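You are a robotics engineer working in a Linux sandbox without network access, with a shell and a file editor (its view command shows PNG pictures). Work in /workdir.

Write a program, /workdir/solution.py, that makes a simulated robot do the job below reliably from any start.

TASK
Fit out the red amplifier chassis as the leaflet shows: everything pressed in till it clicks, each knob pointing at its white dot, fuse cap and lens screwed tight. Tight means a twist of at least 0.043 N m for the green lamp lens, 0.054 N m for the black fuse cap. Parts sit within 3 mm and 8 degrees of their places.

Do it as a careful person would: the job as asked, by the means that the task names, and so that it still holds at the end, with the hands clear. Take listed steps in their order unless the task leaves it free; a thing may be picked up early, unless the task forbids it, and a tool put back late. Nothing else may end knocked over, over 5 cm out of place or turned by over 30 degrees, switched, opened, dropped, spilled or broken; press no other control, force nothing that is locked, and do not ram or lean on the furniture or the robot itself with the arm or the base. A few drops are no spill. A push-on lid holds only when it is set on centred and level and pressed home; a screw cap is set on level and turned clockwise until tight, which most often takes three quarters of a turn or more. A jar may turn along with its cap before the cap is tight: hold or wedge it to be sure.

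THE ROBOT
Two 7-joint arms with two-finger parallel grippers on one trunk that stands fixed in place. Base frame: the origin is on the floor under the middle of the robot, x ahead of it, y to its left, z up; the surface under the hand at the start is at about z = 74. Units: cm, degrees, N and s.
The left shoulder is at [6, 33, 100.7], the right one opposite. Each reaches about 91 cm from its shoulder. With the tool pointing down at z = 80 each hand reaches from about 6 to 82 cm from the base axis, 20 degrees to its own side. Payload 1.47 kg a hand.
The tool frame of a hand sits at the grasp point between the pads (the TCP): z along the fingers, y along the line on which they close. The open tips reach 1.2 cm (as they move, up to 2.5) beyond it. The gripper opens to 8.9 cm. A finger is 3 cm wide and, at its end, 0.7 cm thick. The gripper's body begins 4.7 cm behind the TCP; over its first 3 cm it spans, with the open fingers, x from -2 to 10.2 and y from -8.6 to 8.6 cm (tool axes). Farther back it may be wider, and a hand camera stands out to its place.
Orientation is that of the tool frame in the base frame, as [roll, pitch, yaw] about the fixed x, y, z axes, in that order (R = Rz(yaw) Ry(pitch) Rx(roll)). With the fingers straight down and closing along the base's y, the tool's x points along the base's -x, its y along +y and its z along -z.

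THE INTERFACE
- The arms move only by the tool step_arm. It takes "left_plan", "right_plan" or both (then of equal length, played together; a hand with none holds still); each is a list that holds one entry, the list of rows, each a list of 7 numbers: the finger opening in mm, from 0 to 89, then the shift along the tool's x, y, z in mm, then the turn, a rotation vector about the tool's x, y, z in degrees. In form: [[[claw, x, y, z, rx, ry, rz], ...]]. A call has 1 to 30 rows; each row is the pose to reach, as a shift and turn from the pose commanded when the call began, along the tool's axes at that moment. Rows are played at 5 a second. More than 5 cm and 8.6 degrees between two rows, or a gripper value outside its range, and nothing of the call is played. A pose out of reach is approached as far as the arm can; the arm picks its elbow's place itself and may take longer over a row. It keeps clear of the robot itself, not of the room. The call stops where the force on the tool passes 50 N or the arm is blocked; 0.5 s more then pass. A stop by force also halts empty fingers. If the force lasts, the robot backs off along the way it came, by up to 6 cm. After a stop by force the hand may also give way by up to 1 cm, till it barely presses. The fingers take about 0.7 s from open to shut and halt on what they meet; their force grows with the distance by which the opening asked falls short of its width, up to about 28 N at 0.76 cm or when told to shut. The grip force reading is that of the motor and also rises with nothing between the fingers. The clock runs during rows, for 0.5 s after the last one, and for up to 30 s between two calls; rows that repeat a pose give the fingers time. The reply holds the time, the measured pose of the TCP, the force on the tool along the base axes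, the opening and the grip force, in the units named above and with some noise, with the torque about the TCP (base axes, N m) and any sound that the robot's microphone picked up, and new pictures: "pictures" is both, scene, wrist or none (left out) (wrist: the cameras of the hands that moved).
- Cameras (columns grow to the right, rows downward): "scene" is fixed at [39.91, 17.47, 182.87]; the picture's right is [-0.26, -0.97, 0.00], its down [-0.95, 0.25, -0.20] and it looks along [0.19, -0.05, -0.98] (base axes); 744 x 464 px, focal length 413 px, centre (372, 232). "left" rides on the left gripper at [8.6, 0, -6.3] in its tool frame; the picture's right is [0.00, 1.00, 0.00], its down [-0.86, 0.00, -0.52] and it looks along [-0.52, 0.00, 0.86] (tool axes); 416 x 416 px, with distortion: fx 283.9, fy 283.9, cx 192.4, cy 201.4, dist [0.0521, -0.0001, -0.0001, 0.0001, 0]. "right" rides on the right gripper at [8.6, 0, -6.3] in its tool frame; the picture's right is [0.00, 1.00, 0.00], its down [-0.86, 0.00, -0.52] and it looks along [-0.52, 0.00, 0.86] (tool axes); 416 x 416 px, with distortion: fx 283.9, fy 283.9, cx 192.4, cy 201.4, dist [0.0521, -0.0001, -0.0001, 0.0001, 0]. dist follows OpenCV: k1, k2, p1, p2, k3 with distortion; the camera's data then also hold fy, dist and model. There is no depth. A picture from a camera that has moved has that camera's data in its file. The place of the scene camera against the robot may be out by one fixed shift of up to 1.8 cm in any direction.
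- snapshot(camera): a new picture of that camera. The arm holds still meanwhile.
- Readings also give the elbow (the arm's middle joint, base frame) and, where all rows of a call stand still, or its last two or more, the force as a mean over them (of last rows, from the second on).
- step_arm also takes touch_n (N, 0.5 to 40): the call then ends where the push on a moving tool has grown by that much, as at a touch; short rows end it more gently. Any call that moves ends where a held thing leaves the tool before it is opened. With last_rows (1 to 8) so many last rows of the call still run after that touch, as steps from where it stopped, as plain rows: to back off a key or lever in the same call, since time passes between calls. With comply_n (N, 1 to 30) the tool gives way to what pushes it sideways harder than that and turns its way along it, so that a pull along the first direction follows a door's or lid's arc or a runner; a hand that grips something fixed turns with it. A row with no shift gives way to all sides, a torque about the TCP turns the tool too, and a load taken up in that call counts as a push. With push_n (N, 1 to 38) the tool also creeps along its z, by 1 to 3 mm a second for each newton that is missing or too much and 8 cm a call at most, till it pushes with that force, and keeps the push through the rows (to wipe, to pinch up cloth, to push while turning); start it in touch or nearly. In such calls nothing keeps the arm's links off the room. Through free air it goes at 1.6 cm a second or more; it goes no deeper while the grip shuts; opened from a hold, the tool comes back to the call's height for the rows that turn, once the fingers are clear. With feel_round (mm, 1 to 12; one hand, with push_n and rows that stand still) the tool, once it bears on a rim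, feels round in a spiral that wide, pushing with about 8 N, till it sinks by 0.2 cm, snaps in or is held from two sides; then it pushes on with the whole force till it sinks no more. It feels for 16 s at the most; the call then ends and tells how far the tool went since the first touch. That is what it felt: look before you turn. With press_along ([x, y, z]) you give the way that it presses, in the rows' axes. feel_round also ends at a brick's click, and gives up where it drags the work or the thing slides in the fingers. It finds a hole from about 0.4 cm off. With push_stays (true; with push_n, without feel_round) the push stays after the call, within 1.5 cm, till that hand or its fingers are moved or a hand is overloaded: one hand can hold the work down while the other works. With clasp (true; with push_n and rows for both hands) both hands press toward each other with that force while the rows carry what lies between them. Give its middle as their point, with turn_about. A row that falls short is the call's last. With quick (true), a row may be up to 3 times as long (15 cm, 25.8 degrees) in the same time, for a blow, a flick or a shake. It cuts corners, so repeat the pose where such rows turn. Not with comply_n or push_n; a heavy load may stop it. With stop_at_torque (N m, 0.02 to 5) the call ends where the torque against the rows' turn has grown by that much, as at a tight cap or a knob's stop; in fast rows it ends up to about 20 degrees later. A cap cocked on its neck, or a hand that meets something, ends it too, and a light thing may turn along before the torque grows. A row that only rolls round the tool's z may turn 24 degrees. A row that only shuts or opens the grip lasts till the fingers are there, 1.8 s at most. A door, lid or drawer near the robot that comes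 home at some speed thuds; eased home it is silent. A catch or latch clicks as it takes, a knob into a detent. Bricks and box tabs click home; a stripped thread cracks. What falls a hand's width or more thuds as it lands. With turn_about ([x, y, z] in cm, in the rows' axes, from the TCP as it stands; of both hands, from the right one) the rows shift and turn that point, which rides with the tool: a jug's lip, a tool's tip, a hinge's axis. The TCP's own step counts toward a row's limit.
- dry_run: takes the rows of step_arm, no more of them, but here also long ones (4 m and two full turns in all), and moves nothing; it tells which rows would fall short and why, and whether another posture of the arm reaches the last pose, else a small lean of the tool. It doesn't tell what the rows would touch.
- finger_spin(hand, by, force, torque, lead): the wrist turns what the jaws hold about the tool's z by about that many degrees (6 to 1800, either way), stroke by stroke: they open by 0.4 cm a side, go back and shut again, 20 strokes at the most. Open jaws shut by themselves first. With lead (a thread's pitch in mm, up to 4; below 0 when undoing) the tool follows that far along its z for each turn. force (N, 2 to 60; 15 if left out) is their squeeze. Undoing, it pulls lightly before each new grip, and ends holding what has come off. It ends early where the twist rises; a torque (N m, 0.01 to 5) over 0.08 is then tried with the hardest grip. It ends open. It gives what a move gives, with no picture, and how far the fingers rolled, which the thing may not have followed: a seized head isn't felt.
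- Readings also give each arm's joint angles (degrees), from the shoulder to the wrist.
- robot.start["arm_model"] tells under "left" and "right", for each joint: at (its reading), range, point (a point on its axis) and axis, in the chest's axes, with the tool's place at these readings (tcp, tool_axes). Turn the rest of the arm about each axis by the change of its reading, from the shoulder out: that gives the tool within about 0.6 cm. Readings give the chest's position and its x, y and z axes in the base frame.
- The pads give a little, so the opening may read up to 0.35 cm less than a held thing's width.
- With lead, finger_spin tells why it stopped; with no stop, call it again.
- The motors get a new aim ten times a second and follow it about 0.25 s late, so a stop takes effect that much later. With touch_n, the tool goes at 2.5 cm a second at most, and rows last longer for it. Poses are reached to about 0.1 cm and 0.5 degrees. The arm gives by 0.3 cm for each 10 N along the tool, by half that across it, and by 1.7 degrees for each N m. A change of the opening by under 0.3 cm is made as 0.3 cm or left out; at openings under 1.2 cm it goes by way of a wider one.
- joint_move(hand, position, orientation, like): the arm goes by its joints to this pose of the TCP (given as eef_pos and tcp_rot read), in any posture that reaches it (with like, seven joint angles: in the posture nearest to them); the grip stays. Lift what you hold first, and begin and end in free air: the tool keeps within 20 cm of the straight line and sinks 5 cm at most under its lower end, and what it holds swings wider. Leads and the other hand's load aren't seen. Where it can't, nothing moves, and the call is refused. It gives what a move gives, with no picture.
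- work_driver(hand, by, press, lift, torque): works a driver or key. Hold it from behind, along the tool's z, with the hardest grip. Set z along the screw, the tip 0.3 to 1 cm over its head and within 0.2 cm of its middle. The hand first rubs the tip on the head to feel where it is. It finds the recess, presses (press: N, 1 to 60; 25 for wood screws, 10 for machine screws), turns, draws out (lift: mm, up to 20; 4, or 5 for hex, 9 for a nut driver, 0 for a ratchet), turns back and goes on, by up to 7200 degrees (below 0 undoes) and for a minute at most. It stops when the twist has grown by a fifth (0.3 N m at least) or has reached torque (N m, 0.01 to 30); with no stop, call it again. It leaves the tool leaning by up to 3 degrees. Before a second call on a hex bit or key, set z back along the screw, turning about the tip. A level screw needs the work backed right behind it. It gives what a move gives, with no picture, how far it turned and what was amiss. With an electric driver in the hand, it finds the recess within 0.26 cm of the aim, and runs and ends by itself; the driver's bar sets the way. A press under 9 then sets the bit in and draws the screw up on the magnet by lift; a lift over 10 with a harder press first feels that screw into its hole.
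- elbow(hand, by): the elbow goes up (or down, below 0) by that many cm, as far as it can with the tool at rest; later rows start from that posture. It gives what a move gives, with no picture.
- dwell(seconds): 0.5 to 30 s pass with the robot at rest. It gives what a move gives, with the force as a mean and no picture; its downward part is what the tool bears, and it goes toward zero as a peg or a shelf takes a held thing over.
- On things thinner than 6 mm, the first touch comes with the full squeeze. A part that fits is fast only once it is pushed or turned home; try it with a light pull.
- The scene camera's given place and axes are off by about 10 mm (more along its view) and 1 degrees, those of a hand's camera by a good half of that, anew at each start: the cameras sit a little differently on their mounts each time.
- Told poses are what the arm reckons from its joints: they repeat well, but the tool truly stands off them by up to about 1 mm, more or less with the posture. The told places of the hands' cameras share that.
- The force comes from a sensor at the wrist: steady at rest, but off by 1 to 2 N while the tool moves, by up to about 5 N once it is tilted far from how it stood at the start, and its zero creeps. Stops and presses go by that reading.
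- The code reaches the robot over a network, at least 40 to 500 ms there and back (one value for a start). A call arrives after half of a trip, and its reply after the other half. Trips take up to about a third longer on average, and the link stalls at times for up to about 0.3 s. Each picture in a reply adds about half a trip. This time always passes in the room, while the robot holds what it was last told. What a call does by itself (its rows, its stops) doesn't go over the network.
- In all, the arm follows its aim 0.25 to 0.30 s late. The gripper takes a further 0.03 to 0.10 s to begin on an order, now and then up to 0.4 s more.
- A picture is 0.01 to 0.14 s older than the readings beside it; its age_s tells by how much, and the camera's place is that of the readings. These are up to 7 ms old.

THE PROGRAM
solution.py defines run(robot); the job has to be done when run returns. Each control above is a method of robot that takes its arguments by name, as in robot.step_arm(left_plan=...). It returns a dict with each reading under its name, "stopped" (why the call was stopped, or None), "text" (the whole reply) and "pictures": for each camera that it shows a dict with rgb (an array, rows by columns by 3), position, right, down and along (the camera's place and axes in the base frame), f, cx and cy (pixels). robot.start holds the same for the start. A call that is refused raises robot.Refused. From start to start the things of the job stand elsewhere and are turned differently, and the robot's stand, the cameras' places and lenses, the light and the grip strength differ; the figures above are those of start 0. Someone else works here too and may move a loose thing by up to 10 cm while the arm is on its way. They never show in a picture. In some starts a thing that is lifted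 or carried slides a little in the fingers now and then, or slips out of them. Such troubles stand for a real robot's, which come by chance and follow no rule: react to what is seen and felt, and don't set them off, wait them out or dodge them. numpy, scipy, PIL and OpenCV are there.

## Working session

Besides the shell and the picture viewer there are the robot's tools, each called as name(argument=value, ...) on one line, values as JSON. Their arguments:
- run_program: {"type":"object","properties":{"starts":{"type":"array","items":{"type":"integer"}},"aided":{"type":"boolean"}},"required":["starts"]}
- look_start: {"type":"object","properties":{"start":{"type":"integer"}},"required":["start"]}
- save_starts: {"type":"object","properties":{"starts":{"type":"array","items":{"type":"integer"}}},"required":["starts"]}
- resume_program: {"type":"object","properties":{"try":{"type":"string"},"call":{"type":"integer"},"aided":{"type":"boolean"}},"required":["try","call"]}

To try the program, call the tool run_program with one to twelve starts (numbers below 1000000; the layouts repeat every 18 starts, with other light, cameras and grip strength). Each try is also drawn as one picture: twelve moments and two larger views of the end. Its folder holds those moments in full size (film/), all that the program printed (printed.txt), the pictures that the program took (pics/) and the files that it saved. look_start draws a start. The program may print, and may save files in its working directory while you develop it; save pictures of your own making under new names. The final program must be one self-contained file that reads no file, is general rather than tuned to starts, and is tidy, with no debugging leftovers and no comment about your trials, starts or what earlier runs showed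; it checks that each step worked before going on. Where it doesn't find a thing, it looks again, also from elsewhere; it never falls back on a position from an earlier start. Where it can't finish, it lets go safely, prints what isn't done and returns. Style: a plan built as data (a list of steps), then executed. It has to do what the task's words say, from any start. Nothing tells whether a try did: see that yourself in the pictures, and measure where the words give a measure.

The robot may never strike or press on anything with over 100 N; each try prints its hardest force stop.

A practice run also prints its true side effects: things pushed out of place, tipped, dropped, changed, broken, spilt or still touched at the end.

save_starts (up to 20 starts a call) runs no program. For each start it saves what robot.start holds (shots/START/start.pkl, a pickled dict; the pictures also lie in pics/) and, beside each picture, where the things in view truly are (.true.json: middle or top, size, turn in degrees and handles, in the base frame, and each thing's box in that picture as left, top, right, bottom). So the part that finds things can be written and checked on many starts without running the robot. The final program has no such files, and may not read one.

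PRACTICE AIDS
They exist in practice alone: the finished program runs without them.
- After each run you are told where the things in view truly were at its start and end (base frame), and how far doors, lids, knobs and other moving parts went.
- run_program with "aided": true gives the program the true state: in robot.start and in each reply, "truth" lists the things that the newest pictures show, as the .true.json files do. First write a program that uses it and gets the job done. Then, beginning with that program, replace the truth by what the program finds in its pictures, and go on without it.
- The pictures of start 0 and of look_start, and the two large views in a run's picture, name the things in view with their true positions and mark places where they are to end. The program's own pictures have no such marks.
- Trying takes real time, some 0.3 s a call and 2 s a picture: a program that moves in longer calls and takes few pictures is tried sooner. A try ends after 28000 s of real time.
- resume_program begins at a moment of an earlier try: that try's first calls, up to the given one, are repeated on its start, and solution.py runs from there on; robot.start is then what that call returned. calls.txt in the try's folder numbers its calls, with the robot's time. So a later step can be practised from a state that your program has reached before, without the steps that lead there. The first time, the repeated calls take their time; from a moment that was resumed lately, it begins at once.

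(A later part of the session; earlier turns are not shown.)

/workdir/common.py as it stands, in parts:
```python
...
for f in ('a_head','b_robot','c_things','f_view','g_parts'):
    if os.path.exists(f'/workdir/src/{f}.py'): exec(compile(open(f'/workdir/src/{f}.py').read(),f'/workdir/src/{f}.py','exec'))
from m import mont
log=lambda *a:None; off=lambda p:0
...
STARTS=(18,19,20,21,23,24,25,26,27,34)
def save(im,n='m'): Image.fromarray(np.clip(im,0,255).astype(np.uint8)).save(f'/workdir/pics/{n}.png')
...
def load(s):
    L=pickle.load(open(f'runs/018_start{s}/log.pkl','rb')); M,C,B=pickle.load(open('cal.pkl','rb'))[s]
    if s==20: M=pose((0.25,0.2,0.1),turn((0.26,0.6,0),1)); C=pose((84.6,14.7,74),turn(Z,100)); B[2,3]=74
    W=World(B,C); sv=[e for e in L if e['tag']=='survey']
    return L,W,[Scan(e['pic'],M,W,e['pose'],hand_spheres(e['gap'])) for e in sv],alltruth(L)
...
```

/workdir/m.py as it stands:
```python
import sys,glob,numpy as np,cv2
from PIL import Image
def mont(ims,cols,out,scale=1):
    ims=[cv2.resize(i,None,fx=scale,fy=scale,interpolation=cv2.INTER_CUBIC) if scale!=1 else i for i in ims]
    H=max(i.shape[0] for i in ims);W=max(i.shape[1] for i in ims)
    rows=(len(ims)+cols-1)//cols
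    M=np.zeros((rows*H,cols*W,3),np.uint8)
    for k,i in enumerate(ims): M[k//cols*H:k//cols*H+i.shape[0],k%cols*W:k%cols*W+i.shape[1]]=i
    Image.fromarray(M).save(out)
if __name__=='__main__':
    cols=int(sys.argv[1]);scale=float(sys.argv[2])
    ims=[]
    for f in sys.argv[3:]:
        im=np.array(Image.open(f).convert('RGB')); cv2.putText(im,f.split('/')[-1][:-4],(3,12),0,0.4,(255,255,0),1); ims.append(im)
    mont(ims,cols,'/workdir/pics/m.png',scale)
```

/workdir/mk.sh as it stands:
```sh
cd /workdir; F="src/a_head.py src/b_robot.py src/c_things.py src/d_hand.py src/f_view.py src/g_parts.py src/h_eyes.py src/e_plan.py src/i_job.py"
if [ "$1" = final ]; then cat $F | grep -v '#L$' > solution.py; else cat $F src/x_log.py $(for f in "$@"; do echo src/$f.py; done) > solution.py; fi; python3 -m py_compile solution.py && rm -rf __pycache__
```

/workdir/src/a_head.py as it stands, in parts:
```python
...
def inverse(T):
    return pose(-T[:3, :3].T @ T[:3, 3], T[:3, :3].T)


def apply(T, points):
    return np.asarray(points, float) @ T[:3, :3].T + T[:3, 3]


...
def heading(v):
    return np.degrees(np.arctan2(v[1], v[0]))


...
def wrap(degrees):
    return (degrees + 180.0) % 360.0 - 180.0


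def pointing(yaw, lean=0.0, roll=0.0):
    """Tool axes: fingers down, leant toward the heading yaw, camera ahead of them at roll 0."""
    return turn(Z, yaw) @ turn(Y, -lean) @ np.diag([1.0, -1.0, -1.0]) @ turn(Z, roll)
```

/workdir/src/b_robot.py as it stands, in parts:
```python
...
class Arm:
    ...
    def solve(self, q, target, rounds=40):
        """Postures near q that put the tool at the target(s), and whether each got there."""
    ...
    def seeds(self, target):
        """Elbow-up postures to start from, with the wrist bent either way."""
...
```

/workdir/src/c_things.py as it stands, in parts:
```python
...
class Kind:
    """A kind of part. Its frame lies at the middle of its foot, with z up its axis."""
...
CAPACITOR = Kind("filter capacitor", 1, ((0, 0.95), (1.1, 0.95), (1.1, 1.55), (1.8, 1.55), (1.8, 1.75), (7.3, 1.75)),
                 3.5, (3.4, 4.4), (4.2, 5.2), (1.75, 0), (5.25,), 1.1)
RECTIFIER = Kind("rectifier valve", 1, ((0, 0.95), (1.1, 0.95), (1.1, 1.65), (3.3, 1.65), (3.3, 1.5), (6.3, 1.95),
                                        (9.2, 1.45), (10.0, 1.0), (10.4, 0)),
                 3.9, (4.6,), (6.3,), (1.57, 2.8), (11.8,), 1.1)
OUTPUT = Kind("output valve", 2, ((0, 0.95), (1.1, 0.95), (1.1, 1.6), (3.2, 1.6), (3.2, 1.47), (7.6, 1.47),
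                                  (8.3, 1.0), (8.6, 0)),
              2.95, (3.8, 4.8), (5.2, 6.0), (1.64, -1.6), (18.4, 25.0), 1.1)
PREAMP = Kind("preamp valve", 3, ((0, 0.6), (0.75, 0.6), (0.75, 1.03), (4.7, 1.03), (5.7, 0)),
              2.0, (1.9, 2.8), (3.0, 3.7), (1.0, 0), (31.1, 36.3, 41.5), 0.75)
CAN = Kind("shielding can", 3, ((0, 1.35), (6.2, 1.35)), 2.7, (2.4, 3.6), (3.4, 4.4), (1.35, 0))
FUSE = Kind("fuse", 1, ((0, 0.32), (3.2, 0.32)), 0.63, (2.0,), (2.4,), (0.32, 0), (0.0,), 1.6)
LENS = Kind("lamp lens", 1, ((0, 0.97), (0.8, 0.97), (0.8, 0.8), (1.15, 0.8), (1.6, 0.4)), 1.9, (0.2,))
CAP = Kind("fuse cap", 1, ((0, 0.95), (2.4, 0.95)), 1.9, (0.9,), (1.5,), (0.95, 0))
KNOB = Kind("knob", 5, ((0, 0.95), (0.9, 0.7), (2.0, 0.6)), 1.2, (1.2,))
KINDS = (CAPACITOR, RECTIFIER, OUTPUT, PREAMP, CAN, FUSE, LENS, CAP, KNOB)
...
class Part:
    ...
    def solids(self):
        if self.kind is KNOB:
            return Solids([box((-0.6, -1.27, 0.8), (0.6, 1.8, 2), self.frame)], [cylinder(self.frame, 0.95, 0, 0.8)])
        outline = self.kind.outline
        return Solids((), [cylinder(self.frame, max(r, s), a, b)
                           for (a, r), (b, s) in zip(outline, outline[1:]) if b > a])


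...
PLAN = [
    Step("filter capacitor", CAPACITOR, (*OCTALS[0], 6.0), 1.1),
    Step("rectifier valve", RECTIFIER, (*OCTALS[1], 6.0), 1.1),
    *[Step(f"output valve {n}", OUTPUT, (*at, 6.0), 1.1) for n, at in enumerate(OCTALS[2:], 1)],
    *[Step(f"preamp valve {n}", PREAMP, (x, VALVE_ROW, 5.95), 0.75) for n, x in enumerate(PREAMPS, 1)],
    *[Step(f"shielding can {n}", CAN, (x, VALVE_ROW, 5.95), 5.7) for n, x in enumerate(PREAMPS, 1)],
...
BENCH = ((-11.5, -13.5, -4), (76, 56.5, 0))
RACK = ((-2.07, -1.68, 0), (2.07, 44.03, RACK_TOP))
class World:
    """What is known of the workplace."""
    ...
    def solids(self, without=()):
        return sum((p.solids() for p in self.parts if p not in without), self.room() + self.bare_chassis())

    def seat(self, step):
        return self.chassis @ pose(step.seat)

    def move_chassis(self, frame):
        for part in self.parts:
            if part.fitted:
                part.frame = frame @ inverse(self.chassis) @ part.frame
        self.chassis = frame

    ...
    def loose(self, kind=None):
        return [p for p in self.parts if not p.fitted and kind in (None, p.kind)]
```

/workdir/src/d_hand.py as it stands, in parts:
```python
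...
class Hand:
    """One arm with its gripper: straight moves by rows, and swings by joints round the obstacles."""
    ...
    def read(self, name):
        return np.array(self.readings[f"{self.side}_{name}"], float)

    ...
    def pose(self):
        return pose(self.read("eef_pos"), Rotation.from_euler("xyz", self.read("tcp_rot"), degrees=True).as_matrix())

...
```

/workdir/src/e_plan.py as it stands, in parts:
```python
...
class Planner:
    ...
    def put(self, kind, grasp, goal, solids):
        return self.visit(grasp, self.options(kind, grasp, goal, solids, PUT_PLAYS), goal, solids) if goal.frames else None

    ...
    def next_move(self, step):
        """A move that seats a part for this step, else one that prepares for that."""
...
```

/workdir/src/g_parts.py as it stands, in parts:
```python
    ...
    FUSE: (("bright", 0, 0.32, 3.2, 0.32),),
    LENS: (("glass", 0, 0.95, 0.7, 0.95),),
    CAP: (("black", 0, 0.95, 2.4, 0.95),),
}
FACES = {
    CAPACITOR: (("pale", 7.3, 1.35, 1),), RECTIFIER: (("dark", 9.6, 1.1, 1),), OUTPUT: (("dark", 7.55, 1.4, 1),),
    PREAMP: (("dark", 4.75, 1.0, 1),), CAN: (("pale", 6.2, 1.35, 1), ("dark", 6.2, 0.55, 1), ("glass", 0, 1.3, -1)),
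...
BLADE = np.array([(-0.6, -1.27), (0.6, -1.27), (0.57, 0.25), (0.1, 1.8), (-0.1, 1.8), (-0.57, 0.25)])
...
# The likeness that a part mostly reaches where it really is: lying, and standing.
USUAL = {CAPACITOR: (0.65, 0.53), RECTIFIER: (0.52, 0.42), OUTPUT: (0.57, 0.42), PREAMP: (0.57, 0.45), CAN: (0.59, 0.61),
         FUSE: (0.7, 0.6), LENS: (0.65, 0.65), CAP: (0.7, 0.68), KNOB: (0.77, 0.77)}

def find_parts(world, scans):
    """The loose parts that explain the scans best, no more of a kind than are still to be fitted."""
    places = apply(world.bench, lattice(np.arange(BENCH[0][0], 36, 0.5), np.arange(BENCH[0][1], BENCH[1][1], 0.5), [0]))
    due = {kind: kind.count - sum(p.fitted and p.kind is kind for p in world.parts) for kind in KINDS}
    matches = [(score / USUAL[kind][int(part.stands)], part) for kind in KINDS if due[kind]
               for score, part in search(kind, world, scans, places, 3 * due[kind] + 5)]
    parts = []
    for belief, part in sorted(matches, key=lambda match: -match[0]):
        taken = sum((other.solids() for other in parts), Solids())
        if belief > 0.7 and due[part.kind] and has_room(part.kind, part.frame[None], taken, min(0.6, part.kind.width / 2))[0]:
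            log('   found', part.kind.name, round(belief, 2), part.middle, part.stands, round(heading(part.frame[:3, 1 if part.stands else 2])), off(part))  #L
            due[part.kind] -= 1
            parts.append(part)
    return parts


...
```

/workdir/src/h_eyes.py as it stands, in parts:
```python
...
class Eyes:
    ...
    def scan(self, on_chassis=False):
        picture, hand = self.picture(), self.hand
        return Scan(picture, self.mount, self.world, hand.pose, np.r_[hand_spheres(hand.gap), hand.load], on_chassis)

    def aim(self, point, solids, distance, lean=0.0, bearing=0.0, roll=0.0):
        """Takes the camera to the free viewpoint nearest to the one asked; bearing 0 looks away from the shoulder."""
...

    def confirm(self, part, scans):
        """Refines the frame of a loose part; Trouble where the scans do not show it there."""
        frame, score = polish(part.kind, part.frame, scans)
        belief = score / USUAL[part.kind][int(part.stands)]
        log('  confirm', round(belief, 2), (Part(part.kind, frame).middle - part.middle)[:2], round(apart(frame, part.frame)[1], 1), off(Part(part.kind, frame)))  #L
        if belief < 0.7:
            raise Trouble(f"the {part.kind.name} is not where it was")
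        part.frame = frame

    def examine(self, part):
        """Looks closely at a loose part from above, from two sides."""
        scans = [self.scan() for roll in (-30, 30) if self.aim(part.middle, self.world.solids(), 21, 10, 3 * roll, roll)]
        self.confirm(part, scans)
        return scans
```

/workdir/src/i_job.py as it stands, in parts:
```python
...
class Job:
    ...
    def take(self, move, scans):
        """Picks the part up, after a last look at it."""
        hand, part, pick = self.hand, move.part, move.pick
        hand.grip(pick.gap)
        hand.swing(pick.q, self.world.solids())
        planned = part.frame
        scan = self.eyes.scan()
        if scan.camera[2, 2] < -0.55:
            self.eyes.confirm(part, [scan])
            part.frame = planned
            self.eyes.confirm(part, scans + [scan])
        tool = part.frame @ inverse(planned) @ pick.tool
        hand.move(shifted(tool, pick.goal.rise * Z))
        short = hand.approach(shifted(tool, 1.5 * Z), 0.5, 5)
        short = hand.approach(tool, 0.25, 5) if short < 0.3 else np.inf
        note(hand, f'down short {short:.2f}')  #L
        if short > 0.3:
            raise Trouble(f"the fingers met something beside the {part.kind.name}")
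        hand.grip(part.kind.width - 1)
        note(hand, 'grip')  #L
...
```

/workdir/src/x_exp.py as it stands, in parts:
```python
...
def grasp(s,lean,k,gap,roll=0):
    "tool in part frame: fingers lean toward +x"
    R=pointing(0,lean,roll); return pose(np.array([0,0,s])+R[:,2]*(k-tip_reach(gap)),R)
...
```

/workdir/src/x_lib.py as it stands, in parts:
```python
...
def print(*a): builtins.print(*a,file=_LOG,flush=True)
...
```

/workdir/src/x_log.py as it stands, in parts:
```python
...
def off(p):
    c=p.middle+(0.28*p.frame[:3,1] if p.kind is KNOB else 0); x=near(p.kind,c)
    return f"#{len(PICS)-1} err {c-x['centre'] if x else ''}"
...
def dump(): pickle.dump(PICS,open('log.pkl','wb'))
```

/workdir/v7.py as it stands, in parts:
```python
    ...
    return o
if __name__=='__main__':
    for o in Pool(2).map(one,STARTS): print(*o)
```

```bash
cd /workdir; python3 - <<'E'
import re
def sub(f,a,b):
    s=open(f).read(); assert a in s,(f,a); open(f,'w').write(s.replace(a,b))
c='src/c_things.py'; g='src/g_parts.py'
sub(c,'''LENS = Kind("lamp lens", 1, ((0, 0.97), (0.8, 0.97), (0.8, 0.8), (1.15, 0.8), (1.6, 0.4)), 1.9, (0.2,))
CAP = Kind("fuse cap", 1, ((0, 0.95), (2.4, 0.95)), 1.9, (0.9,), (1.5,), (0.95, 0))''','''LENS = Kind("lamp lens", 1, ((0, 1.02), (0.7, 1.02), (0.7, 0.8), (1.2, 0.8), (1.7, 0.4)), 2.0, (0.2,))
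CAP = Kind("fuse cap", 1, ((0, 1.03), (2.0, 1.03), (2.4, 0.9)), 2.0, (0.7,), (1.4,), (1.03, 0))''')
sub(g,'''    LENS: (("glass", 0, 0.95, 0.7, 0.95),),
    CAP: (("black", 0, 0.95, 2.4, 0.95),),''','''    LENS: (("glass", 0, 1.0, 0.7, 1.0),),
    CAP: (("black", 0, 1.02, 2.4, 0.98),),''')
sub(g,'CAPACITOR: (("pale", 7.3, 1.35, 1),),','CAPACITOR: (("pale", 7.3, 1.4, 1), ("glass", 7.3, 1.72, 1)),')
sub(g,'''            log('   found', part.kind.name, round(belief, 2), part.middle, part.stands, round(heading(part.frame[:3, 1 if part.stands else 2])), off(part))  #L
''','''            part.belief = belief  #L
''')
sub(g,'''            parts.append(part)
    return parts''','''            parts.append(part)
    log('   found', len(parts), 'weakest', [(p.kind.name, round(float(p.belief), 2), off(p)) for p in parts[-2:]])  #L
    return parts''')
sub('src/h_eyes.py','''if self.aim(part.middle, self.world.solids(), 21, 10, 3 * roll, roll)]''','''if self.aim(part.middle, self.world.solids(), 22, 25 if part.stands and part.kind.length > 3 else 10, 2 * roll, roll)]''')
E
time OMP_NUM_THREADS=1 python3 v5.py 2>&1 | tail -12
```

```text
[12, 12, 13, 11, 12, 9, 12, 10, 10, 12]
filter capacitor 10 low 0.52@20 0.52@27s 0.56@21s 0.56@23s | next 0.11@25s 0.11@34s 0.10@19s | other 0.18@23s 0.17@27s | med 0.68 0.56 | rival -0.22@20 -0.23@20 -0.28@25 | off []
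rectifier valve 10 low 0.37@26s 0.39@25s 0.40@24s 0.40@20s | next 0.10@34s 0.08@19s 0.07@18s | other 0.29@25 0.28@21 | med 0.5 0.4 | rival -0.30@18 -0.30@23 -0.33@27 | off []
lamp lens 10 low 0.55@27s 0.56@20s 0.58@26s 0.58@19s | next 0.20@23s 0.19@34s 0.19@20s | other 0.21@25s 0.20@20s | med 0.0 0.58 | rival | off []
knob 50 low 0.59@20s 0.62@20s 0.62@20s 0.63@20s | next | other 0.54@24s 0.52@26s | med 0.0 0.77 | rival | off ['0.75@27s 12.3', '0.79@25s 9.8']
output valve 20 low 0.38@27s 0.38@34s 0.39@24s 0.39@26s | next 0.20@27s 0.18@21s 0.10@25s | other 0.34@27 0.34@18 | med 0.56 0.4 | rival -0.22@23 -0.24@20 -0.25@23 | off []
shielding can 30 low 0.53@24 0.55@34 0.55@26 0.57@20 | next | other 0.38@23 0.34@23 | med 0.64 0.64 | rival -0.00@19 -0.00@24 -0.01@26 | off []
fuse cap 10 low 0.60@20s 0.65@25s 0.65@27s 0.66@34s | next | other 0.53@19 0.47@25 | med 0.0 0.68 | rival -0.20@20 -0.21@20 -0.22@20 | off []
preamp valve 30 low 0.39@24s 0.45@18 0.47@34s 0.48@25 | next 0.28@21 0.25@21 0.25@26 | other 0.36@25 0.35@23 | med 0.57 0.43 | rival -0.03@20 -0.05@26 -0.08@26 | off []
fuse 10 low 0.43@20s 0.58@27s 0.60@34s 0.63@26s | next 0.35@26 0.35@26 | other 0.45@34 0.45@27 | med 0.0 0.64 | rival | off []
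real	1m6.782s
user	1m52.327s
sys	0m0.440s
```

```bash
cd /workdir; python3 - <<'E'
def sub(f,a,b):
    s=open(f).read(); assert a in s,(f,a); open(f,'w').write(s.replace(a,b))
g='src/g_parts.py'
sub(g,'''USUAL = {CAPACITOR: (0.65, 0.53), RECTIFIER: (0.52, 0.42), OUTPUT: (0.57, 0.42), PREAMP: (0.57, 0.45), CAN: (0.59, 0.61),
         FUSE: (0.7, 0.6), LENS: (0.65, 0.65), CAP: (0.7, 0.68), KNOB: (0.77, 0.77)}''','''USUAL = {CAPACITOR: (0.62, 0.53), RECTIFIER: (0.5, 0.39), OUTPUT: (0.55, 0.39), PREAMP: (0.55, 0.42), CAN: (0.6, 0.61),
         FUSE: (0.68, 0.58), LENS: (0.58, 0.58), CAP: (0.68, 0.66), KNOB: (0.75, 0.75)}''')
sub('src/i_job.py','''        if scan.camera[2, 2] < -0.55:
            self.eyes.confirm(part, [scan])
            part.frame = planned
            self.eyes.confirm(part, scans + [scan])
''','''        if scan.camera[2, 2] < -0.55:
            self.eyes.confirm(part, [scan], 0.45)
            part.frame = planned
            self.eyes.confirm(part, scans + [scan])
''')
sub('src/h_eyes.py','def confirm(self, part, scans):','def confirm(self, part, scans, least=0.65):')
sub('src/h_eyes.py','        if belief < 0.7:\n','        if belief < least:\n')
E
cat > ed.py <<'E'
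def sub(f,a,b):
    f='/workdir/src/'+f+'.py'; s=open(f).read(); assert s.count(a)==1,(f,s.count(a),a); open(f,'w').write(s.replace(a,b))
E
sh mk.sh
```

```text
(no output)
```

run_program(starts=[18], aided=true)

```text
start 18: the program ran to its end; ended at 1448 s after 937 calls; force stops 0; side effects: none; picture: runs/020_start18/film.png
truly, at the start (base frame, cm): red amplifier chassis middle [75.2, 15.7, 79.5], turned -95.0 degrees; white cartridge fuse middle [52.5, -8.0, 75.6], turned -90.0 degrees; small preamp valve middle [63.6, 14.7, 75.0], turned -90.0 degrees; silver shielding can middle [50.0, 42.4, 75.3], turned 128.0 degrees; small preamp valve middle [44.4, 27.0, 75.0], turned -178.0 degrees; silver shielding can middle [42.4, 21.0, 75.3], turned -83.0 degrees; small preamp valve middle [45.4, 44.9, 75.0], turned -167.0 degrees; silver shielding can middle [57.3, 39.9, 75.3], turned 111.0 degrees; black-based output valve middle [52.5, 17.0, 78.8], turned -90.0 degrees; black-based output valve middle [46.9, -8.9, 75.5], turned 138.0 degrees; tan-based rectifier valve middle [60.1, -15.2, 75.8], turned -113.0 degrees; blue filter capacitor middle [52.5, -2.8, 78.1], turned -90.0 degrees; cream pointer knob middle [46.8, 22.4, 75.0], turned -161.0 degrees; cream pointer knob middle [45.8, 14.8, 75.0], turned -97.0 degrees; cream pointer knob middle [45.0, 10.2, 75.0], turned -77.0 degrees; cream pointer knob middle [45.1, 5.4, 75.0], turned -72.0 degrees
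truly, at the end (base frame, cm): red amplifier chassis middle [75.2, 15.7, 79.5], turned -95.0 degrees; small preamp valve middle [63.6, 14.7, 75.0], turned -90.0 degrees; silver shielding can middle [45.2, -9.8, 75.4], turned 17.0 degrees; small preamp valve middle [77.3, 33.6, 82.9], turned -180.0 degrees; silver shielding can middle [42.4, 21.0, 75.3], turned -83.0 degrees; silver shielding can middle [58.6, 42.6, 75.3], turned -80.0 degrees; black-based output valve middle [74.9, 6.2, 84.3], turned -93.0 degrees; black-based output valve middle [75.5, 13.9, 84.4], turned 150.0 degrees; tan-based rectifier valve middle [74.2, -1.8, 85.2], turned 138.0 degrees; blue filter capacitor middle [83.5, 31.5, 83.7], turned -52.0 degrees; cream pointer knob middle [46.8, 22.4, 75.0], turned -161.0 degrees; cream pointer knob middle [45.8, 14.8, 75.0], turned -97.0 degrees; cream pointer knob middle [45.0, 10.2, 75.0], turned -77.0 degrees; cream pointer knob middle [45.1, 5.4, 75.0], turned -72.0 degrees; cream pointer knob middle [44.2, 0.1, 75.0], turned -30.0 degrees; green lamp lens middle [50.1, -16.1, 74.8], turned -176.0 degrees
Stopped: no good grasp of the preamp valve. Not done: preamp valve 2, preamp valve 3, shielding can 1, shielding can 2, shielding can 3, fuse, lamp lens, fuse cap, knob 1, knob 2, knob 3, knob 4, knob 5.
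```

```bash
cd /workdir; cut -c1-190 runs/020_start18/log.txt | head -130
```

```text
overview 0.87 0.8
mount [-0.42  0.38 -0.54] [ 0.06 -0.45 -0.12] chassis [75.13 15.72 74.12] -95.15 err [-0.07  0.02] -0.2
bench [52.46 -8.04 74.12] -0.11
   found 18 weakest [('preamp valve', 0.98, '#24 err [ 0.03 -0.04  0.12]'), ('preamp valve', 0.91, '#24 err [0.02 0.   0.12]')]
   can ends 0.46
   can ends -0.56
   can ends -0.51
  chassis [ 0.01 -0.02] 0.03 err [-0.07  0.02] -0.2
  confirm 1.14 [-0.04  0.  ] 0.0 #32 err [-0.05 -0.07  0.17]
== filter capacitor | filter capacitor [52.45 -2.87 78.27] stands True lean 40 -> seat [83.49 31.53 80.12] x [ 0.77 -0.01  0.64] gap 5.0 0
  confirm 0.73 [-0.02  0.  ] 0.0 #33 err [-0.07 -0.07  0.17]
  confirm 1.12 [-0.02  0.  ] 0.0 #33 err [-0.07 -0.07  0.17]
  down short 0.08 t 185.4 [52.05, -2.51, 80.84] F [-0.4, 0.6, -0.1] T [-0.04, -0.04, -0.04] gap 5.0 0.0 
  grip t 187.0 [52.05, -2.51, 80.85] F [-0.1, 0.7, -0.1] T [-0.05, -0.04, -0.04] gap 3.48 24.3 
  held #34 err [-0.   -0.18  0.15] tilt 0
  touch [-0.04 -0.04  0.91] t 203.3 [82.93, 31.51, 87.26] F [-0.2, -0.4, 0.1] T [-0.1, -0.08, -0.07] gap 3.45 24.2 the force on the tool changed by as much as was as
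    heard  snap
  feel [ 0.51 -0.11 -2.31] t 210.6 [82.84, 31.49, 83.95] F [-2.8, -0.1, 2.3] T [-0.05, 0.02, -0.08] gap 3.4 22.4 it sank and bears again, or is held from two sides
  RESULT #35 err [-0.01  0.03  0.07] tilt 0 yaw 43 real 159s
  chassis [ 0.02 -0.02] 0.02 err [-0.07  0.02] -0.2
  confirm 1.16 [-0.04 -0.02] 0.5 #38 err [-0.07  0.02  0.14]
== rectifier valve | rectifier valve [ 60.03 -15.18  75.94] stands False lean 45 -> seat [74.16 -1.77 80.12] x [-0.63  0.32 -0.71] gap 5.4 0
  confirm 0.89 [0.04 0.  ] 0.5 #39 err [-0.03  0.02  0.14]
  confirm 1.09 [-0. -0.] 0.2 #39 err [-0.07  0.02  0.14]
  down short 0.02 t 241.8 [58.69, -14.2, 77.16] F [-0.9, 0.1, 0.0] T [0.0, -0.09, 0.03] gap 5.4 0.1 
  grip t 243.7 [58.73, -14.17, 77.19] F [-0.6, 0.0, 0.6] T [-0.03, -0.04, -0.01] gap 3.75 19.6 
  held #40 err [-0.07 -0.09  0.22] tilt 1
  touch [-0.07  0.05  0.99] t 260.8 [73.07, -1.23, 88.02] F [-0.2, 0.7, 0.2] T [0.0, -0.07, -0.03] gap 3.73 19.3 the force on the tool changed by as much as was as
    heard  snap
  feel [ 0.35 -0.34  0.06] t 264.9 [73.13, -1.34, 87.0] F [-3.8, 2.4, 1.4] T [-0.01, -0.07, -0.02] gap 3.73 19.6 it sank and bears again, or is held from two sides
  RESULT #41 err [-0.04  0.03  0.12] tilt 1 yaw -127 real 196s
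  chassis [0.02 0.  ] 0.01 err [-0.07  0.02] -0.2
  confirm 1.12 [-0.04  0.04] 0.0 #44 err [-0.01 -0.02  0.12]
== output valve 1 | output valve [52.49 16.98 78.92] stands True lean 15 -> seat [74.88  6.2  80.12] x [ 0.9  -0.35  0.26] gap 4.45 0
  confirm 0.9 [ 0.06 -0.06] 0.0 #45 err [ 0.05 -0.08  0.12]
  confirm 1.04 [ 0.02 -0.06] 0.0 #45 err [ 0.01 -0.08  0.12]
  down short 0.03 t 301.3 [52.34, 17.01, 81.2] F [-0.4, 0.4, -0.4] T [-0.04, -0.06, -0.02] gap 4.4 0.1 
  grip t 303.0 [52.33, 17.02, 81.19] F [-0.5, 0.3, -0.3] T [-0.03, -0.07, -0.02] gap 2.88 23.9 
  held #46 err [-0.02 -0.1   0.15] tilt 0
  touch [-0.02 -0.08  0.9 ] t 317.1 [74.67, 6.21, 87.59] F [-0.3, -0.6, 0.3] T [-0.04, -0.09, -0.01] gap 2.88 24.4 the force on the tool changed by as much as was as
    heard  snap
  feel [-0.02 -0.08 -0.03] t 321.1 [74.73, 6.17, 86.66] F [-3.3, 0.5, 1.2] T [-0.02, -0.04, -0.01] gap 2.88 24.3 it sank and bears again, or is held from two sides
  RESULT #47 err [-0.02  0.    0.12] tilt 0 yaw 2 real 236s
  chassis [ 0.01 -0.02] 0.03 err [-0.07  0.02] -0.2
  confirm 1.11 [-0.02 -0.06] 0.6 #50 err [-0.1  -0.17  0.14]
== output valve 2 | output valve [46.8  -9.07 75.64] stands False lean 72 -> seat [75.55 13.67 80.12] x [ 0.3  -0.08  0.95] gap 3.75 0
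  confirm 0.82 [-0.06 -0.06] 0.6 #51 err [-0.16 -0.23  0.14]
  confirm 1.02 [-0.02 -0.02] 0.6 #51 err [-0.12 -0.19  0.14]
  down short 0.04 t 357.8 [47.66, -7.95, 77.18] F [-0.4, 0.1, 1.5] T [-0.02, -0.04, -0.01] gap 3.67 0.0 
  grip t 359.7 [47.63, -7.95, 77.14] F [-0.3, -0.2, 0.0] T [0.03, -0.01, -0.01] gap 2.85 22.1 
  held #52 err [-0.12 -0.11 -0.03] tilt 0
  touch [-0.05 -0.09  0.86] t 375.9 [74.02, 14.03, 86.66] F [-1.1, -0.4, 0.0] T [-0.04, -0.04, -0.08] gap 2.85 22.1 the force on the tool changed by as much as was as
    heard  snap
  feel [ 0.46 -0.26 -0.26] t 380.8 [73.94, 14.01, 85.34] F [-2.5, 0.4, 0.1] T [-0.03, -0.15, -0.11] gap 2.85 22.4 it sank and bears again, or is held from two sides
  RESULT #53 err [-0.05 -0.03  0.12] tilt 1 yaw -115 real 301s
  chassis [ 0.01 -0.02] 0.02 err [-0.07  0.02] -0.2
  confirm 1.08 [0.   0.02] 0.0 #56 err [ 0.03 -0.02  0.12]
== preamp valve 1 | preamp valve [44.43 26.98 75.12] stands False lean 45 -> seat [77.35 33.59 80.07] x [0.71 0.01 0.71] gap 2.8600000000000003 0
  down short 0.04 t 431.9 [43.6, 26.93, 77.22] F [-0.5, 0.7, -0.8] T [-0.02, -0.11, -0.09] gap 2.85 0.0 
  grip t 433.5 [43.6, 26.93, 77.22] F [-0.3, 0.5, -0.7] T [0.0, -0.11, -0.08] gap 2.05 27.3 
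  held #58 err [-0.04 -0.07  0.07] tilt 1
  touch [-0.02 -0.1   0.79] t 451.4 [75.22, 33.48, 84.53] F [-0.4, 0.0, -0.3] T [-0.04, -0.12, -0.1] gap 2.05 27.5 the force on the tool changed by as much as was as
    heard  snap
  feel [ 0.62 -0.06 -0.19] t 456.4 [75.16, 33.48, 83.06] F [-4.5, 0.7, 1.4] T [-0.01, -0.09, -0.08] gap 2.05 27.2 it sank and bears again, or is held from two sides
  RESULT #59 err [ 0.05 -0.01  0.02] tilt 0 yaw -85 real 367s
  chassis [ 0.02 -0.01] 0.01 err [-0.07  0.02] -0.2
  confirm 0.8 [ 0.02 -0.04] 0.0 #62 err [ 0.08 -0.01  0.17]
== preamp valve 2 | shielding can [50.08 42.39 75.47] stands False lean 64 -> bench [ 45.87 -12.99  75.47] x [ 0.27 -0.86  0.44] gap 4.2 0
  confirm 1.34 [-0.02  0.  ] 0.0 #63 err [ 0.06 -0.01  0.17]
  confirm 0.93 [-0.02  0.  ] 0.0 #63 err [ 0.06 -0.01  0.17]
  down short 0.06 t 501.9 [50.6, 41.71, 77.23] F [0.0, 0.0, -0.7] T [0.08, 0.05, 0.0] gap 4.2 0.1 
  grip t 503.8 [50.6, 41.71, 77.24] F [0.2, -0.1, -0.5] T [0.08, 0.06, 0.0] gap 2.67 25.5 
  held #64 err [ 0.05 -0.15  0.2 ] tilt 90
  touch [-0.05 -0.05  0.04] t 519.6 [44.67, -9.24, 77.28] F [-0.4, -0.1, 0.1] T [0.0, -0.05, 0.02] gap 2.67 24.8 the force on the tool changed by as much as was as
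  RESULT #65 err [-0.24 -0.22  0.07] tilt 90 yaw 112 real 412s
  confirm 0.85 [-0.04  0.02] 0.4 #67 err [-0.01  0.03  0.17]
== preamp valve 2 | shielding can [57.29 39.93 75.47] stands False lean 72 -> bench [63.12 41.4  75.47] x [0.94 0.14 0.31] gap 4.2 0
  confirm 1.14 [ 0.02 -0.04] 0.4 #68 err [ 0.01 -0.01  0.17]
  confirm 0.9 [0. 0.] 0.4 #68 err [-0.01  0.03  0.17]
  down short 0.15 t 562.8 [57.51, 39.23, 77.1] F [-0.3, 0.0, -0.7] T [0.07, 0.0, -0.02] gap 4.2 0.1 
  grip t 564.7 [57.52, 39.24, 77.12] F [-0.3, -0.1, -0.5] T [0.07, 0.0, -0.01] gap 2.67 25.5 
  held #69 err [ 0.19 -0.1   0.14] tilt 90
  touch [-0.02 -0.05  0.03] t 580.9 [59.31, 40.8, 77.14] F [-0.7, 0.4, 0.0] T [-0.01, -0.03, -0.03] gap 2.67 24.9 the force on the tool changed by as much as was as
  RESULT #70 err [0.16 0.25 0.07] tilt 90 yaw 14 real 461s
  confirm 0.87 [-0.22 -0.28] 0.4 #72 err [-0.06 -0.03  0.07]
== preamp valve 2 | shielding can [59.84 40.67 75.47] stands False lean 45 -> bench [61.61 43.   75.47] x [0.7  0.13 0.71] gap 4.2 0
  confirm 0.28 [-0.36  0.4 ] 1.2 #73 err [-0.42  0.37  0.07]
TROUBLE preamp valve 2 the shielding can is not where it was
  then t 614.9 [58.83, 40.5, 82.16] F [-0.6, 0.3, -1.1] T [0.04, -0.15, -0.07] gap 4.2 0.0 
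   found 13 weakest [('preamp valve', 0.95, '#88 err [0.02 0.   0.12]'), ('shielding can', 0.9, '#88 err [-0.04 -0.08  0.07]')]
   can ends 0.0
   can ends 0.69
   can ends 0.72
  chassis [0.02 0.01] 0.02 err [-0.07  0.02] -0.2
  confirm 0.93 [-0.02 -0.04] 0.4 #95 err [ 0.02 -0.04  0.07]
== preamp valve 2 | shielding can [65.22 42.96 75.47] stands False lean 45 -> bench [61.61 43.   75.47] x [0.7  0.13 0.71] gap 4.2 0
  confirm 1.21 [0. 0.] 0.4 #96 err [ 0.02 -0.04  0.07]
  confirm 0.98 [0. 0.] 0.0 #96 err [ 0.02 -0.04  0.07]
  down short 0.04 t 736.0 [64.36, 42.42, 77.15] F [-0.4, 0.7, -1.1] T [0.07, -0.1, -0.11] gap 4.2 0.1 
  grip t 737.7 [64.37, 42.42, 77.17] F [0.1, 0.4, -0.8] T [0.06, -0.08, -0.09] gap 2.6 23.1 
  held #97 err [ 0.08 -0.03  0.05] tilt 89
  touch [-0.04  0.04 -0.04] t 759.2 [57.53, 42.32, 77.13] F [-0.7, 0.9, -1.2] T [0.06, -0.21, -0.09] gap 2.6 23.2 the force on the tool changed by as much as was as
  RESULT #98 err [ 0.06 -0.15  0.17] tilt 90 yaw 15 real 611s
  confirm 0.94 [-0.16  0.12] 0.4 #100 err [-0.1  -0.03  0.17]
== preamp valve 2 | shielding can [58.4  42.57 75.47] stands False lean 45 -> bench [61.61 43.   75.47] x [0.7  0.13 0.71] gap 4.2 0
  confirm 0.87 [0.12 0.02] 0.4 #101 err [ 0.02 -0.01  0.17]
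  confirm 0.92 [-0.02  0.  ] 0.4 #101 err [-0.12 -0.03  0.17]
  down short 0.08 t 793.5 [56.39, 42.27, 77.24] F [-0.5, 0.6, -1.6] T [0.04, -0.18, -0.09] gap 4.25 0.2 
  grip t 795.4 [56.31, 42.27, 77.23] F [-0.6, 0.2, -1.2] T [0.06, -0.18, -0.08] gap 2.6 22.8 
  held #102 err [-0.21 -0.11  0.19] tilt 89
  touch [-0.06 -0.01 -0.01] t 808.6 [56.44, 42.07, 77.22] F [-0.6, 0.3, -1.4] T [0.06, -0.21, -0.08] gap 2.6 22.7 the force on the tool changed by as much as was as
  RESULT #103 err [-0.04 -0.05  0.17] tilt 90 yaw 15 real 651s
  confirm 0.85 [-0.34  0.02] 0.4 #105 err [-0.38 -0.03  0.17]
== preamp valve 2 | shielding can [58.22 42.47 75.47] stands False lean 38 -> bench [61.61 43.   75.47] x [0.61 0.11 0.79] gap 4.2 0
  confirm 0.92 [0.42 0.04] 0.4 #106 err [0.04 0.01 0.17]
  confirm 0.82 [ 0.   -0.02] 0.0 #106 err [-0.38 -0.05  0.17]
  down short 0.05 t 841.9 [57.15, 42.27, 77.11] F [-0.6, 0.5, -1.7] T [0.08, -0.22, -0.09] gap 4.25 0.2 
  grip t 843.9 [57.15, 42.26, 77.11] F [-0.5, 0.4, -1.5] T [0.07, -0.19, -0.08] gap 2.6 22.3 
  held #107 err [-0.42 -0.21  0.13] tilt 90
  touch [-0.06 -0.02  0.  ] t 857.1 [57.43, 42.27, 77.11] F [-0.5, 0.6, -1.4] T [0.05, -0.17, -0.11] gap 2.6 22.3 the force on the tool changed by as much as was as
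  RESULT #108 err [-0.34 -0.25  0.17] tilt 90 yaw 15 real 690s
  confirm 0.91 [0.2 0.2] 0.4 #110 err [-0.14 -0.05  0.17]
== preamp valve 2 | shielding can [58.76 42.65 75.47] stands False lean 45 -> bench [61.61 43.   75.47] x [0.7  0.13 0.71] gap 3.5 0
  confirm 1.05 [0.16 0.02] 0.4 #111 err [ 0.02 -0.03  0.17]
  confirm 0.93 [0.08 0.  ] 0.4 #111 err [-0.06 -0.05  0.17]
  down short 0.05 t 891.1 [57.88, 42.45, 77.18] F [-0.4, 0.5, -1.3] T [0.03, -0.15, -0.08] gap 3.45 0.1 
  grip t 892.7 [57.87, 42.45, 77.19] F [-0.3, 0.8, -1.4] T [0.01, -0.14, -0.1] gap 2.6 22.3 
  held #112 err [-0.12 -0.08  0.18] tilt 90
  touch [0.02 0.02 0.01] t 904.5 [57.61, 42.28, 77.19] F [-0.5, 0.8, -1.0] T [0.01, -0.14, -0.11] gap 2.6 22.5 the force on the tool changed by as much as was as
  RESULT #113 err [-0.14 -0.15  0.17] tilt 90 yaw 15 real 731s
```

View /workdir/runs/020_start18/film.png

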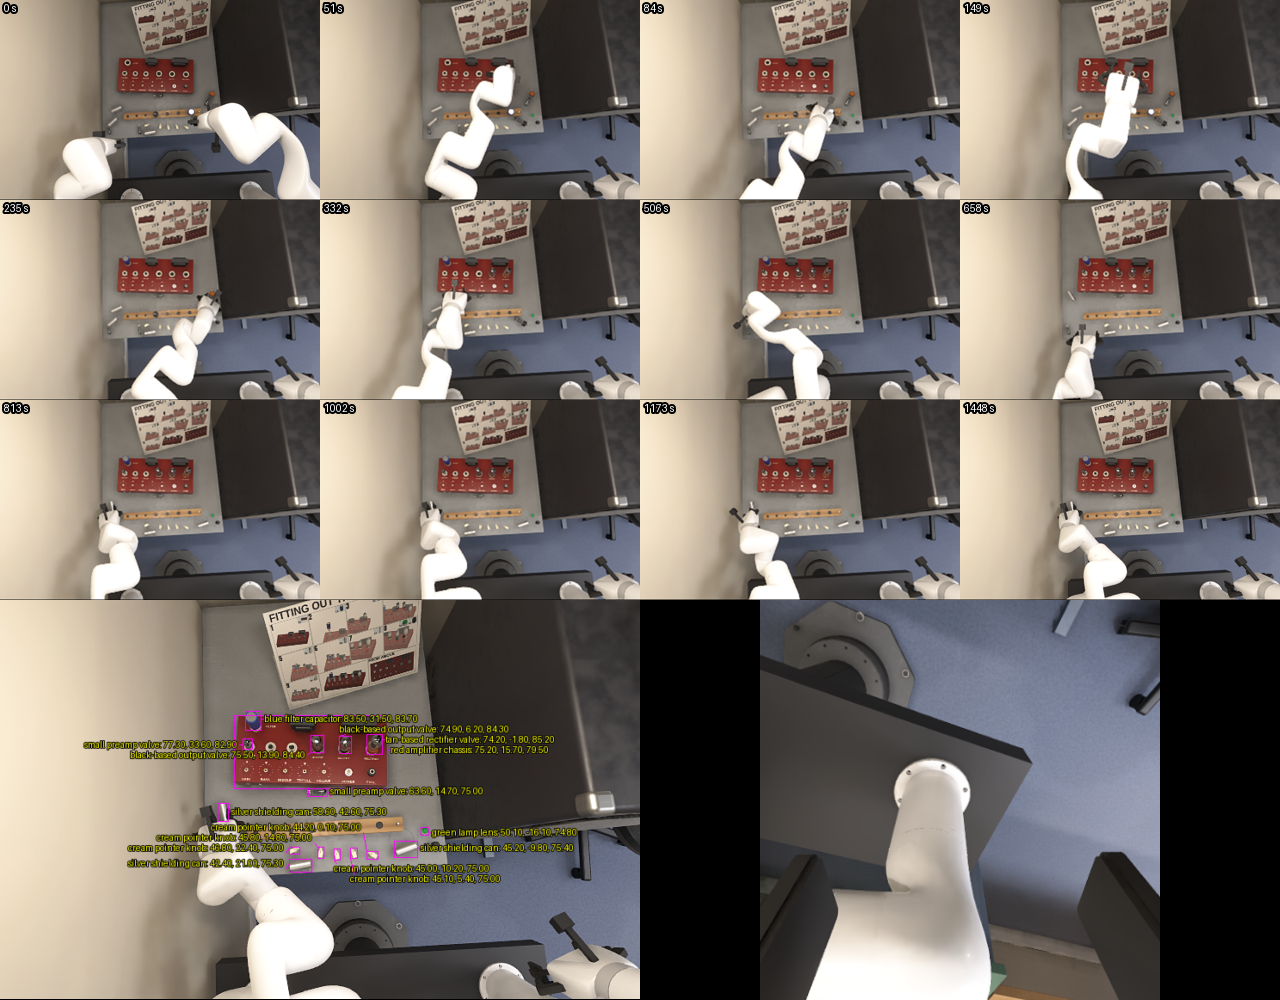

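```bash
cd /workdir; ls shots | tr '\n' ' '; cat > mkworlds.py <<'E'
from common import *
from multiprocessing import Pool
cv2.setNumThreads(1)
def one(s):
    L,W,V,T=load(s); P=find_parts(W,V)
    return s%18,(W.bench,W.chassis,[(KINDS.index(q.kind),q.frame,q.fitted) for q in P])
if __name__=='__main__':
    pickle.dump(dict(Pool(2).map(one,STARTS)),open('worlds.pkl','wb'))
E
OMP_NUM_THREADS=1 python3 mkworlds.py
cat > mock2.py <<'E'
from common import *
for f in ('d_hand','e_plan'): exec(compile(open(f'/workdir/src/{f}.py').read(),f'/workdir/src/{f}.py','exec'))
from multiprocessing import Pool
WORLDS=pickle.load(open('worlds.pkl','rb'))
class R: pass
def setup(s):
    r=R(); r.start=pickle.load(open(f'shots/{s}/start.pkl','rb')); rd=dict(r.start)
    h,o=Hand(r,'left',rd),Hand(r,'right',rd); h.other,o.other=o,h
    T=pose((22,-30,108),pointing(20)); q,ok=o.arm.solve(o.arm.seeds(T),T,60); rd['right_joint angles']=q[ok][np.argmin(np.abs(q[ok]-o.joints).sum(1))]
    B,C,P=WORLDS[s]; W=World(B.copy(),C.copy()); W.parts=[Part(KINDS[k],f.copy(),ft) for k,f,ft in P]
    return h,W,Planner(h,W),rd
def short(k): return k.name.split()[-1][:4] if k.name.split()[-1]!='valve' else k.name[:3]
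def one(s):
    h,W,PL,rd=setup(s); out=[f'L{s}:']; t0=time.time()
    if hasattr(PL,'better_stand'):
        st=PL.better_stand()
        if st is not None: out.append(f'DRAG{(st-W.chassis)[:2,3]} {wrap(heading(st[:3,0])-heading(W.chassis[:3,0])):.0f}'); W.move_chassis(st)
    for step in PLAN:
        o=short(step.kind)
        for n in range(5):
            try: m=PL.next_move(step)
            except Trouble as e:
                p=W.loose(step.kind)[0]; o+=f'!FAIL{apply(inverse(W.bench),p.middle)[:2].round(0)}{"s" if p.stands else "l"}'; p.frame=W.seat(step); p.fitted=True; break
            m.part.frame=m.put.frame; rd['left_joint angles']=m.put.q
            if m.put.goal.place=='seat': m.part.fitted=True; o+=f'{m.grasp.lean}'+(f'/{m.put.goal.sweep}' if step.torque else ''); break
            o+=f'[{"" if m.part.kind is step.kind else short(m.part.kind)}{m.grasp.lean}>{m.put.goal.place[0]}{"s" if m.part.stands else "l"}]'
        else:
            p=W.loose(step.kind)[0]; o+=f'!LOOP{apply(inverse(W.bench),p.middle)[:2].round(0)}'; p.frame=W.seat(step); p.fitted=True
        out.append(o)
    return ' '.join(out)+f' ({time.time()-t0:.0f}s)'
if __name__=='__main__':
    for o in Pool(2).imap(one,[int(a) for a in sys.argv[1:]] or sorted(WORLDS)): print(o,flush=True)
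E
OMP_NUM_THREADS=1 timeout 560 python3 mock2.py 0 3 5 6 8 1
```

```text
0 1 10 11 12 13 14 15 16 17 2 3 4 5 6 7 8 9 L0: capa40 rec45 out15 out58 pre45 pre[can105>bl][can90>bl][can90>bl][can90>bl][can90>bl]!LOOP[-7. 53.] pre[knob0>bs][knob0>bs][knob0>bs][knob0>bs][knob0>bs]!LOOP[11. 23.] can52 can45 can[90>bs]8 fuse0 lens22/70 cap50/70 knob0 knob0 knob0 knob0 knob0 (61s)
L3: capa50 rec8 out8 out[90>bl][90>bl][90>bl][90>bl][90>bl]!LOOP[ 6. 49.] pre64 pre45 pre[can45>bl][can45>bl][can45>bl][can45>bl][can45>bl]!LOOP[-3. 44.] can45 can45 can[knob0>bs][knob0>bs][knob0>bs][knob0>bs][knob0>bs]!LOOP[-4. 35.] fuse0 lens15/70 cap8/70 knob8 knob8 knob0 knob0 knob0 (64s)
L5: capa15 rec[lens50>bs][cap0>bs][cap0>bs][cap0>bs][cap0>bs]!LOOP[ 9. -5.] out8 out[90>bl]45 pre64 pre38 pre[105>bl]45 can0 can[120>bl][90>bs]8 can[knob15>bs][105>bl]45 fuse0 lens15/70 cap8/70 knob0 knob0 knob0 knob0 knob0 (43s)
L6: capa[105>bl]45 rec30 out22 out15 pre8 pre64 pre[90>bl]64 can52 can[90>bs]8 can[knob0>bs][knob0>bs][knob0>bs][knob0>bs][knob0>bs]!LOOP[ 1. 47.] fuse15 lens15/70 cap22/70 knob0 knob0 knob0 knob0 knob0 (41s)
L8: capa[cap0>bs][cap0>bs][cap0>bs][cap0>bs][cap0>bs]!LOOP[ 2. -5.] rec30 out22 out15 pre64 pre[90>bl]45 pre[can58>bl][knob0>bs][knob0>bs][knob0>bs][knob0>bs]!LOOP[-6. 51.] can8 can45 can52 fuse15 lens15/70 cap15/70 knob0 knob0 knob0 knob0 knob0 (52s)
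L1: capa[cap15>bs][lens0>bs][lens0>bs][lens0>bs][lens0>bs]!LOOP[ -7. -11.] rec45 out0 out0 pre38 pre[can45>bl][cap15>bs][105>bl]52 pre[can45>bl][knob0>bs][knob0>bs][knob0>bs][knob0>bs]!LOOP[ 4. 39.] can30 can38 can[knob0>bs][knob0>bs][knob0>bs][knob0>bs][knob0>bs]!LOOP[-2. 45.] fuse8 lens15/20 cap8/20 knob22 knob15 knob15 knob8 knob[0>bs]8 (84s)
```

```bash
cd /workdir; cat > draw.py <<'E'
from mock2 import *
def draw(W,S=4.2,tag=''):
    im=np.full((int(50*S),int(76*S),3),255,np.uint8); Bi=inverse(W.bench)
    px=lambda p:tuple(int(round(v*16)) for v in ((59-apply(Bi,p)[1])*S,(36-apply(Bi,p)[0])*S))
    def poly(F,pts,c,fill=False):
        P=np.array([[px(apply(F,(*p,0)[:3])) for p in pts]],np.int32)
        cv2.fillPoly(im,P,c,cv2.LINE_AA,4) if fill else cv2.polylines(im,P,True,c,1,cv2.LINE_AA,4)
    rect=lambda a,b:[(a[0],a[1]),(b[0],a[1]),(b[0],b[1]),(a[0],b[1])]
    poly(W.bench,rect(*BENCH),(150,150,150)); poly(W.bench,rect(*RACK),(200,140,60)); poly(W.chassis,rect((-22,-10),(22,10)),(220,0,0)); poly(W.chassis,rect((-20,-7),(19,-5.6)),(220,0,0))
    col={CAPACITOR:(0,60,255),RECTIFIER:(230,120,0),OUTPUT:(60,60,60),PREAMP:(170,0,200),CAN:(0,170,190),FUSE:(255,0,0),LENS:(0,190,0),CAP:(0,0,0),KNOB:(190,170,90)}
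    for p in W.parts:
        k=p.kind
        if k is KNOB: poly(p.frame,BLADE,col[k],True)
        elif p.stands: cv2.circle(im,px(p.frame[:3,3]),int(k.width/2*S*16),col[k],-1,cv2.LINE_AA,4)
        else:
            o=[(0,r,z) for z,r in k.outline]+[(0,-r,z) for z,r in k.outline[::-1]]; poly(p.frame,o,col[k],True); cv2.circle(im,px(p.frame[:3,3]),30,(255,255,0),-1,cv2.LINE_AA,4)
    cv2.putText(im,tag,(130,14),0,0.5,(0,0,0)); return im
if __name__=='__main__':
    ims=[draw(setup(s)[1],tag=f'L{s}') for s in [int(a) for a in sys.argv[1:]] or sorted(WORLDS)]
    ims+=[ims[0]*0]*(-len(ims)%3); save(np.vstack([np.hstack(ims[i:i+3]) for i in range(0,len(ims),3)]))
E
python3 draw.py 0 3 5 6 8 1 2 7 9
```

```text
(no output)
```

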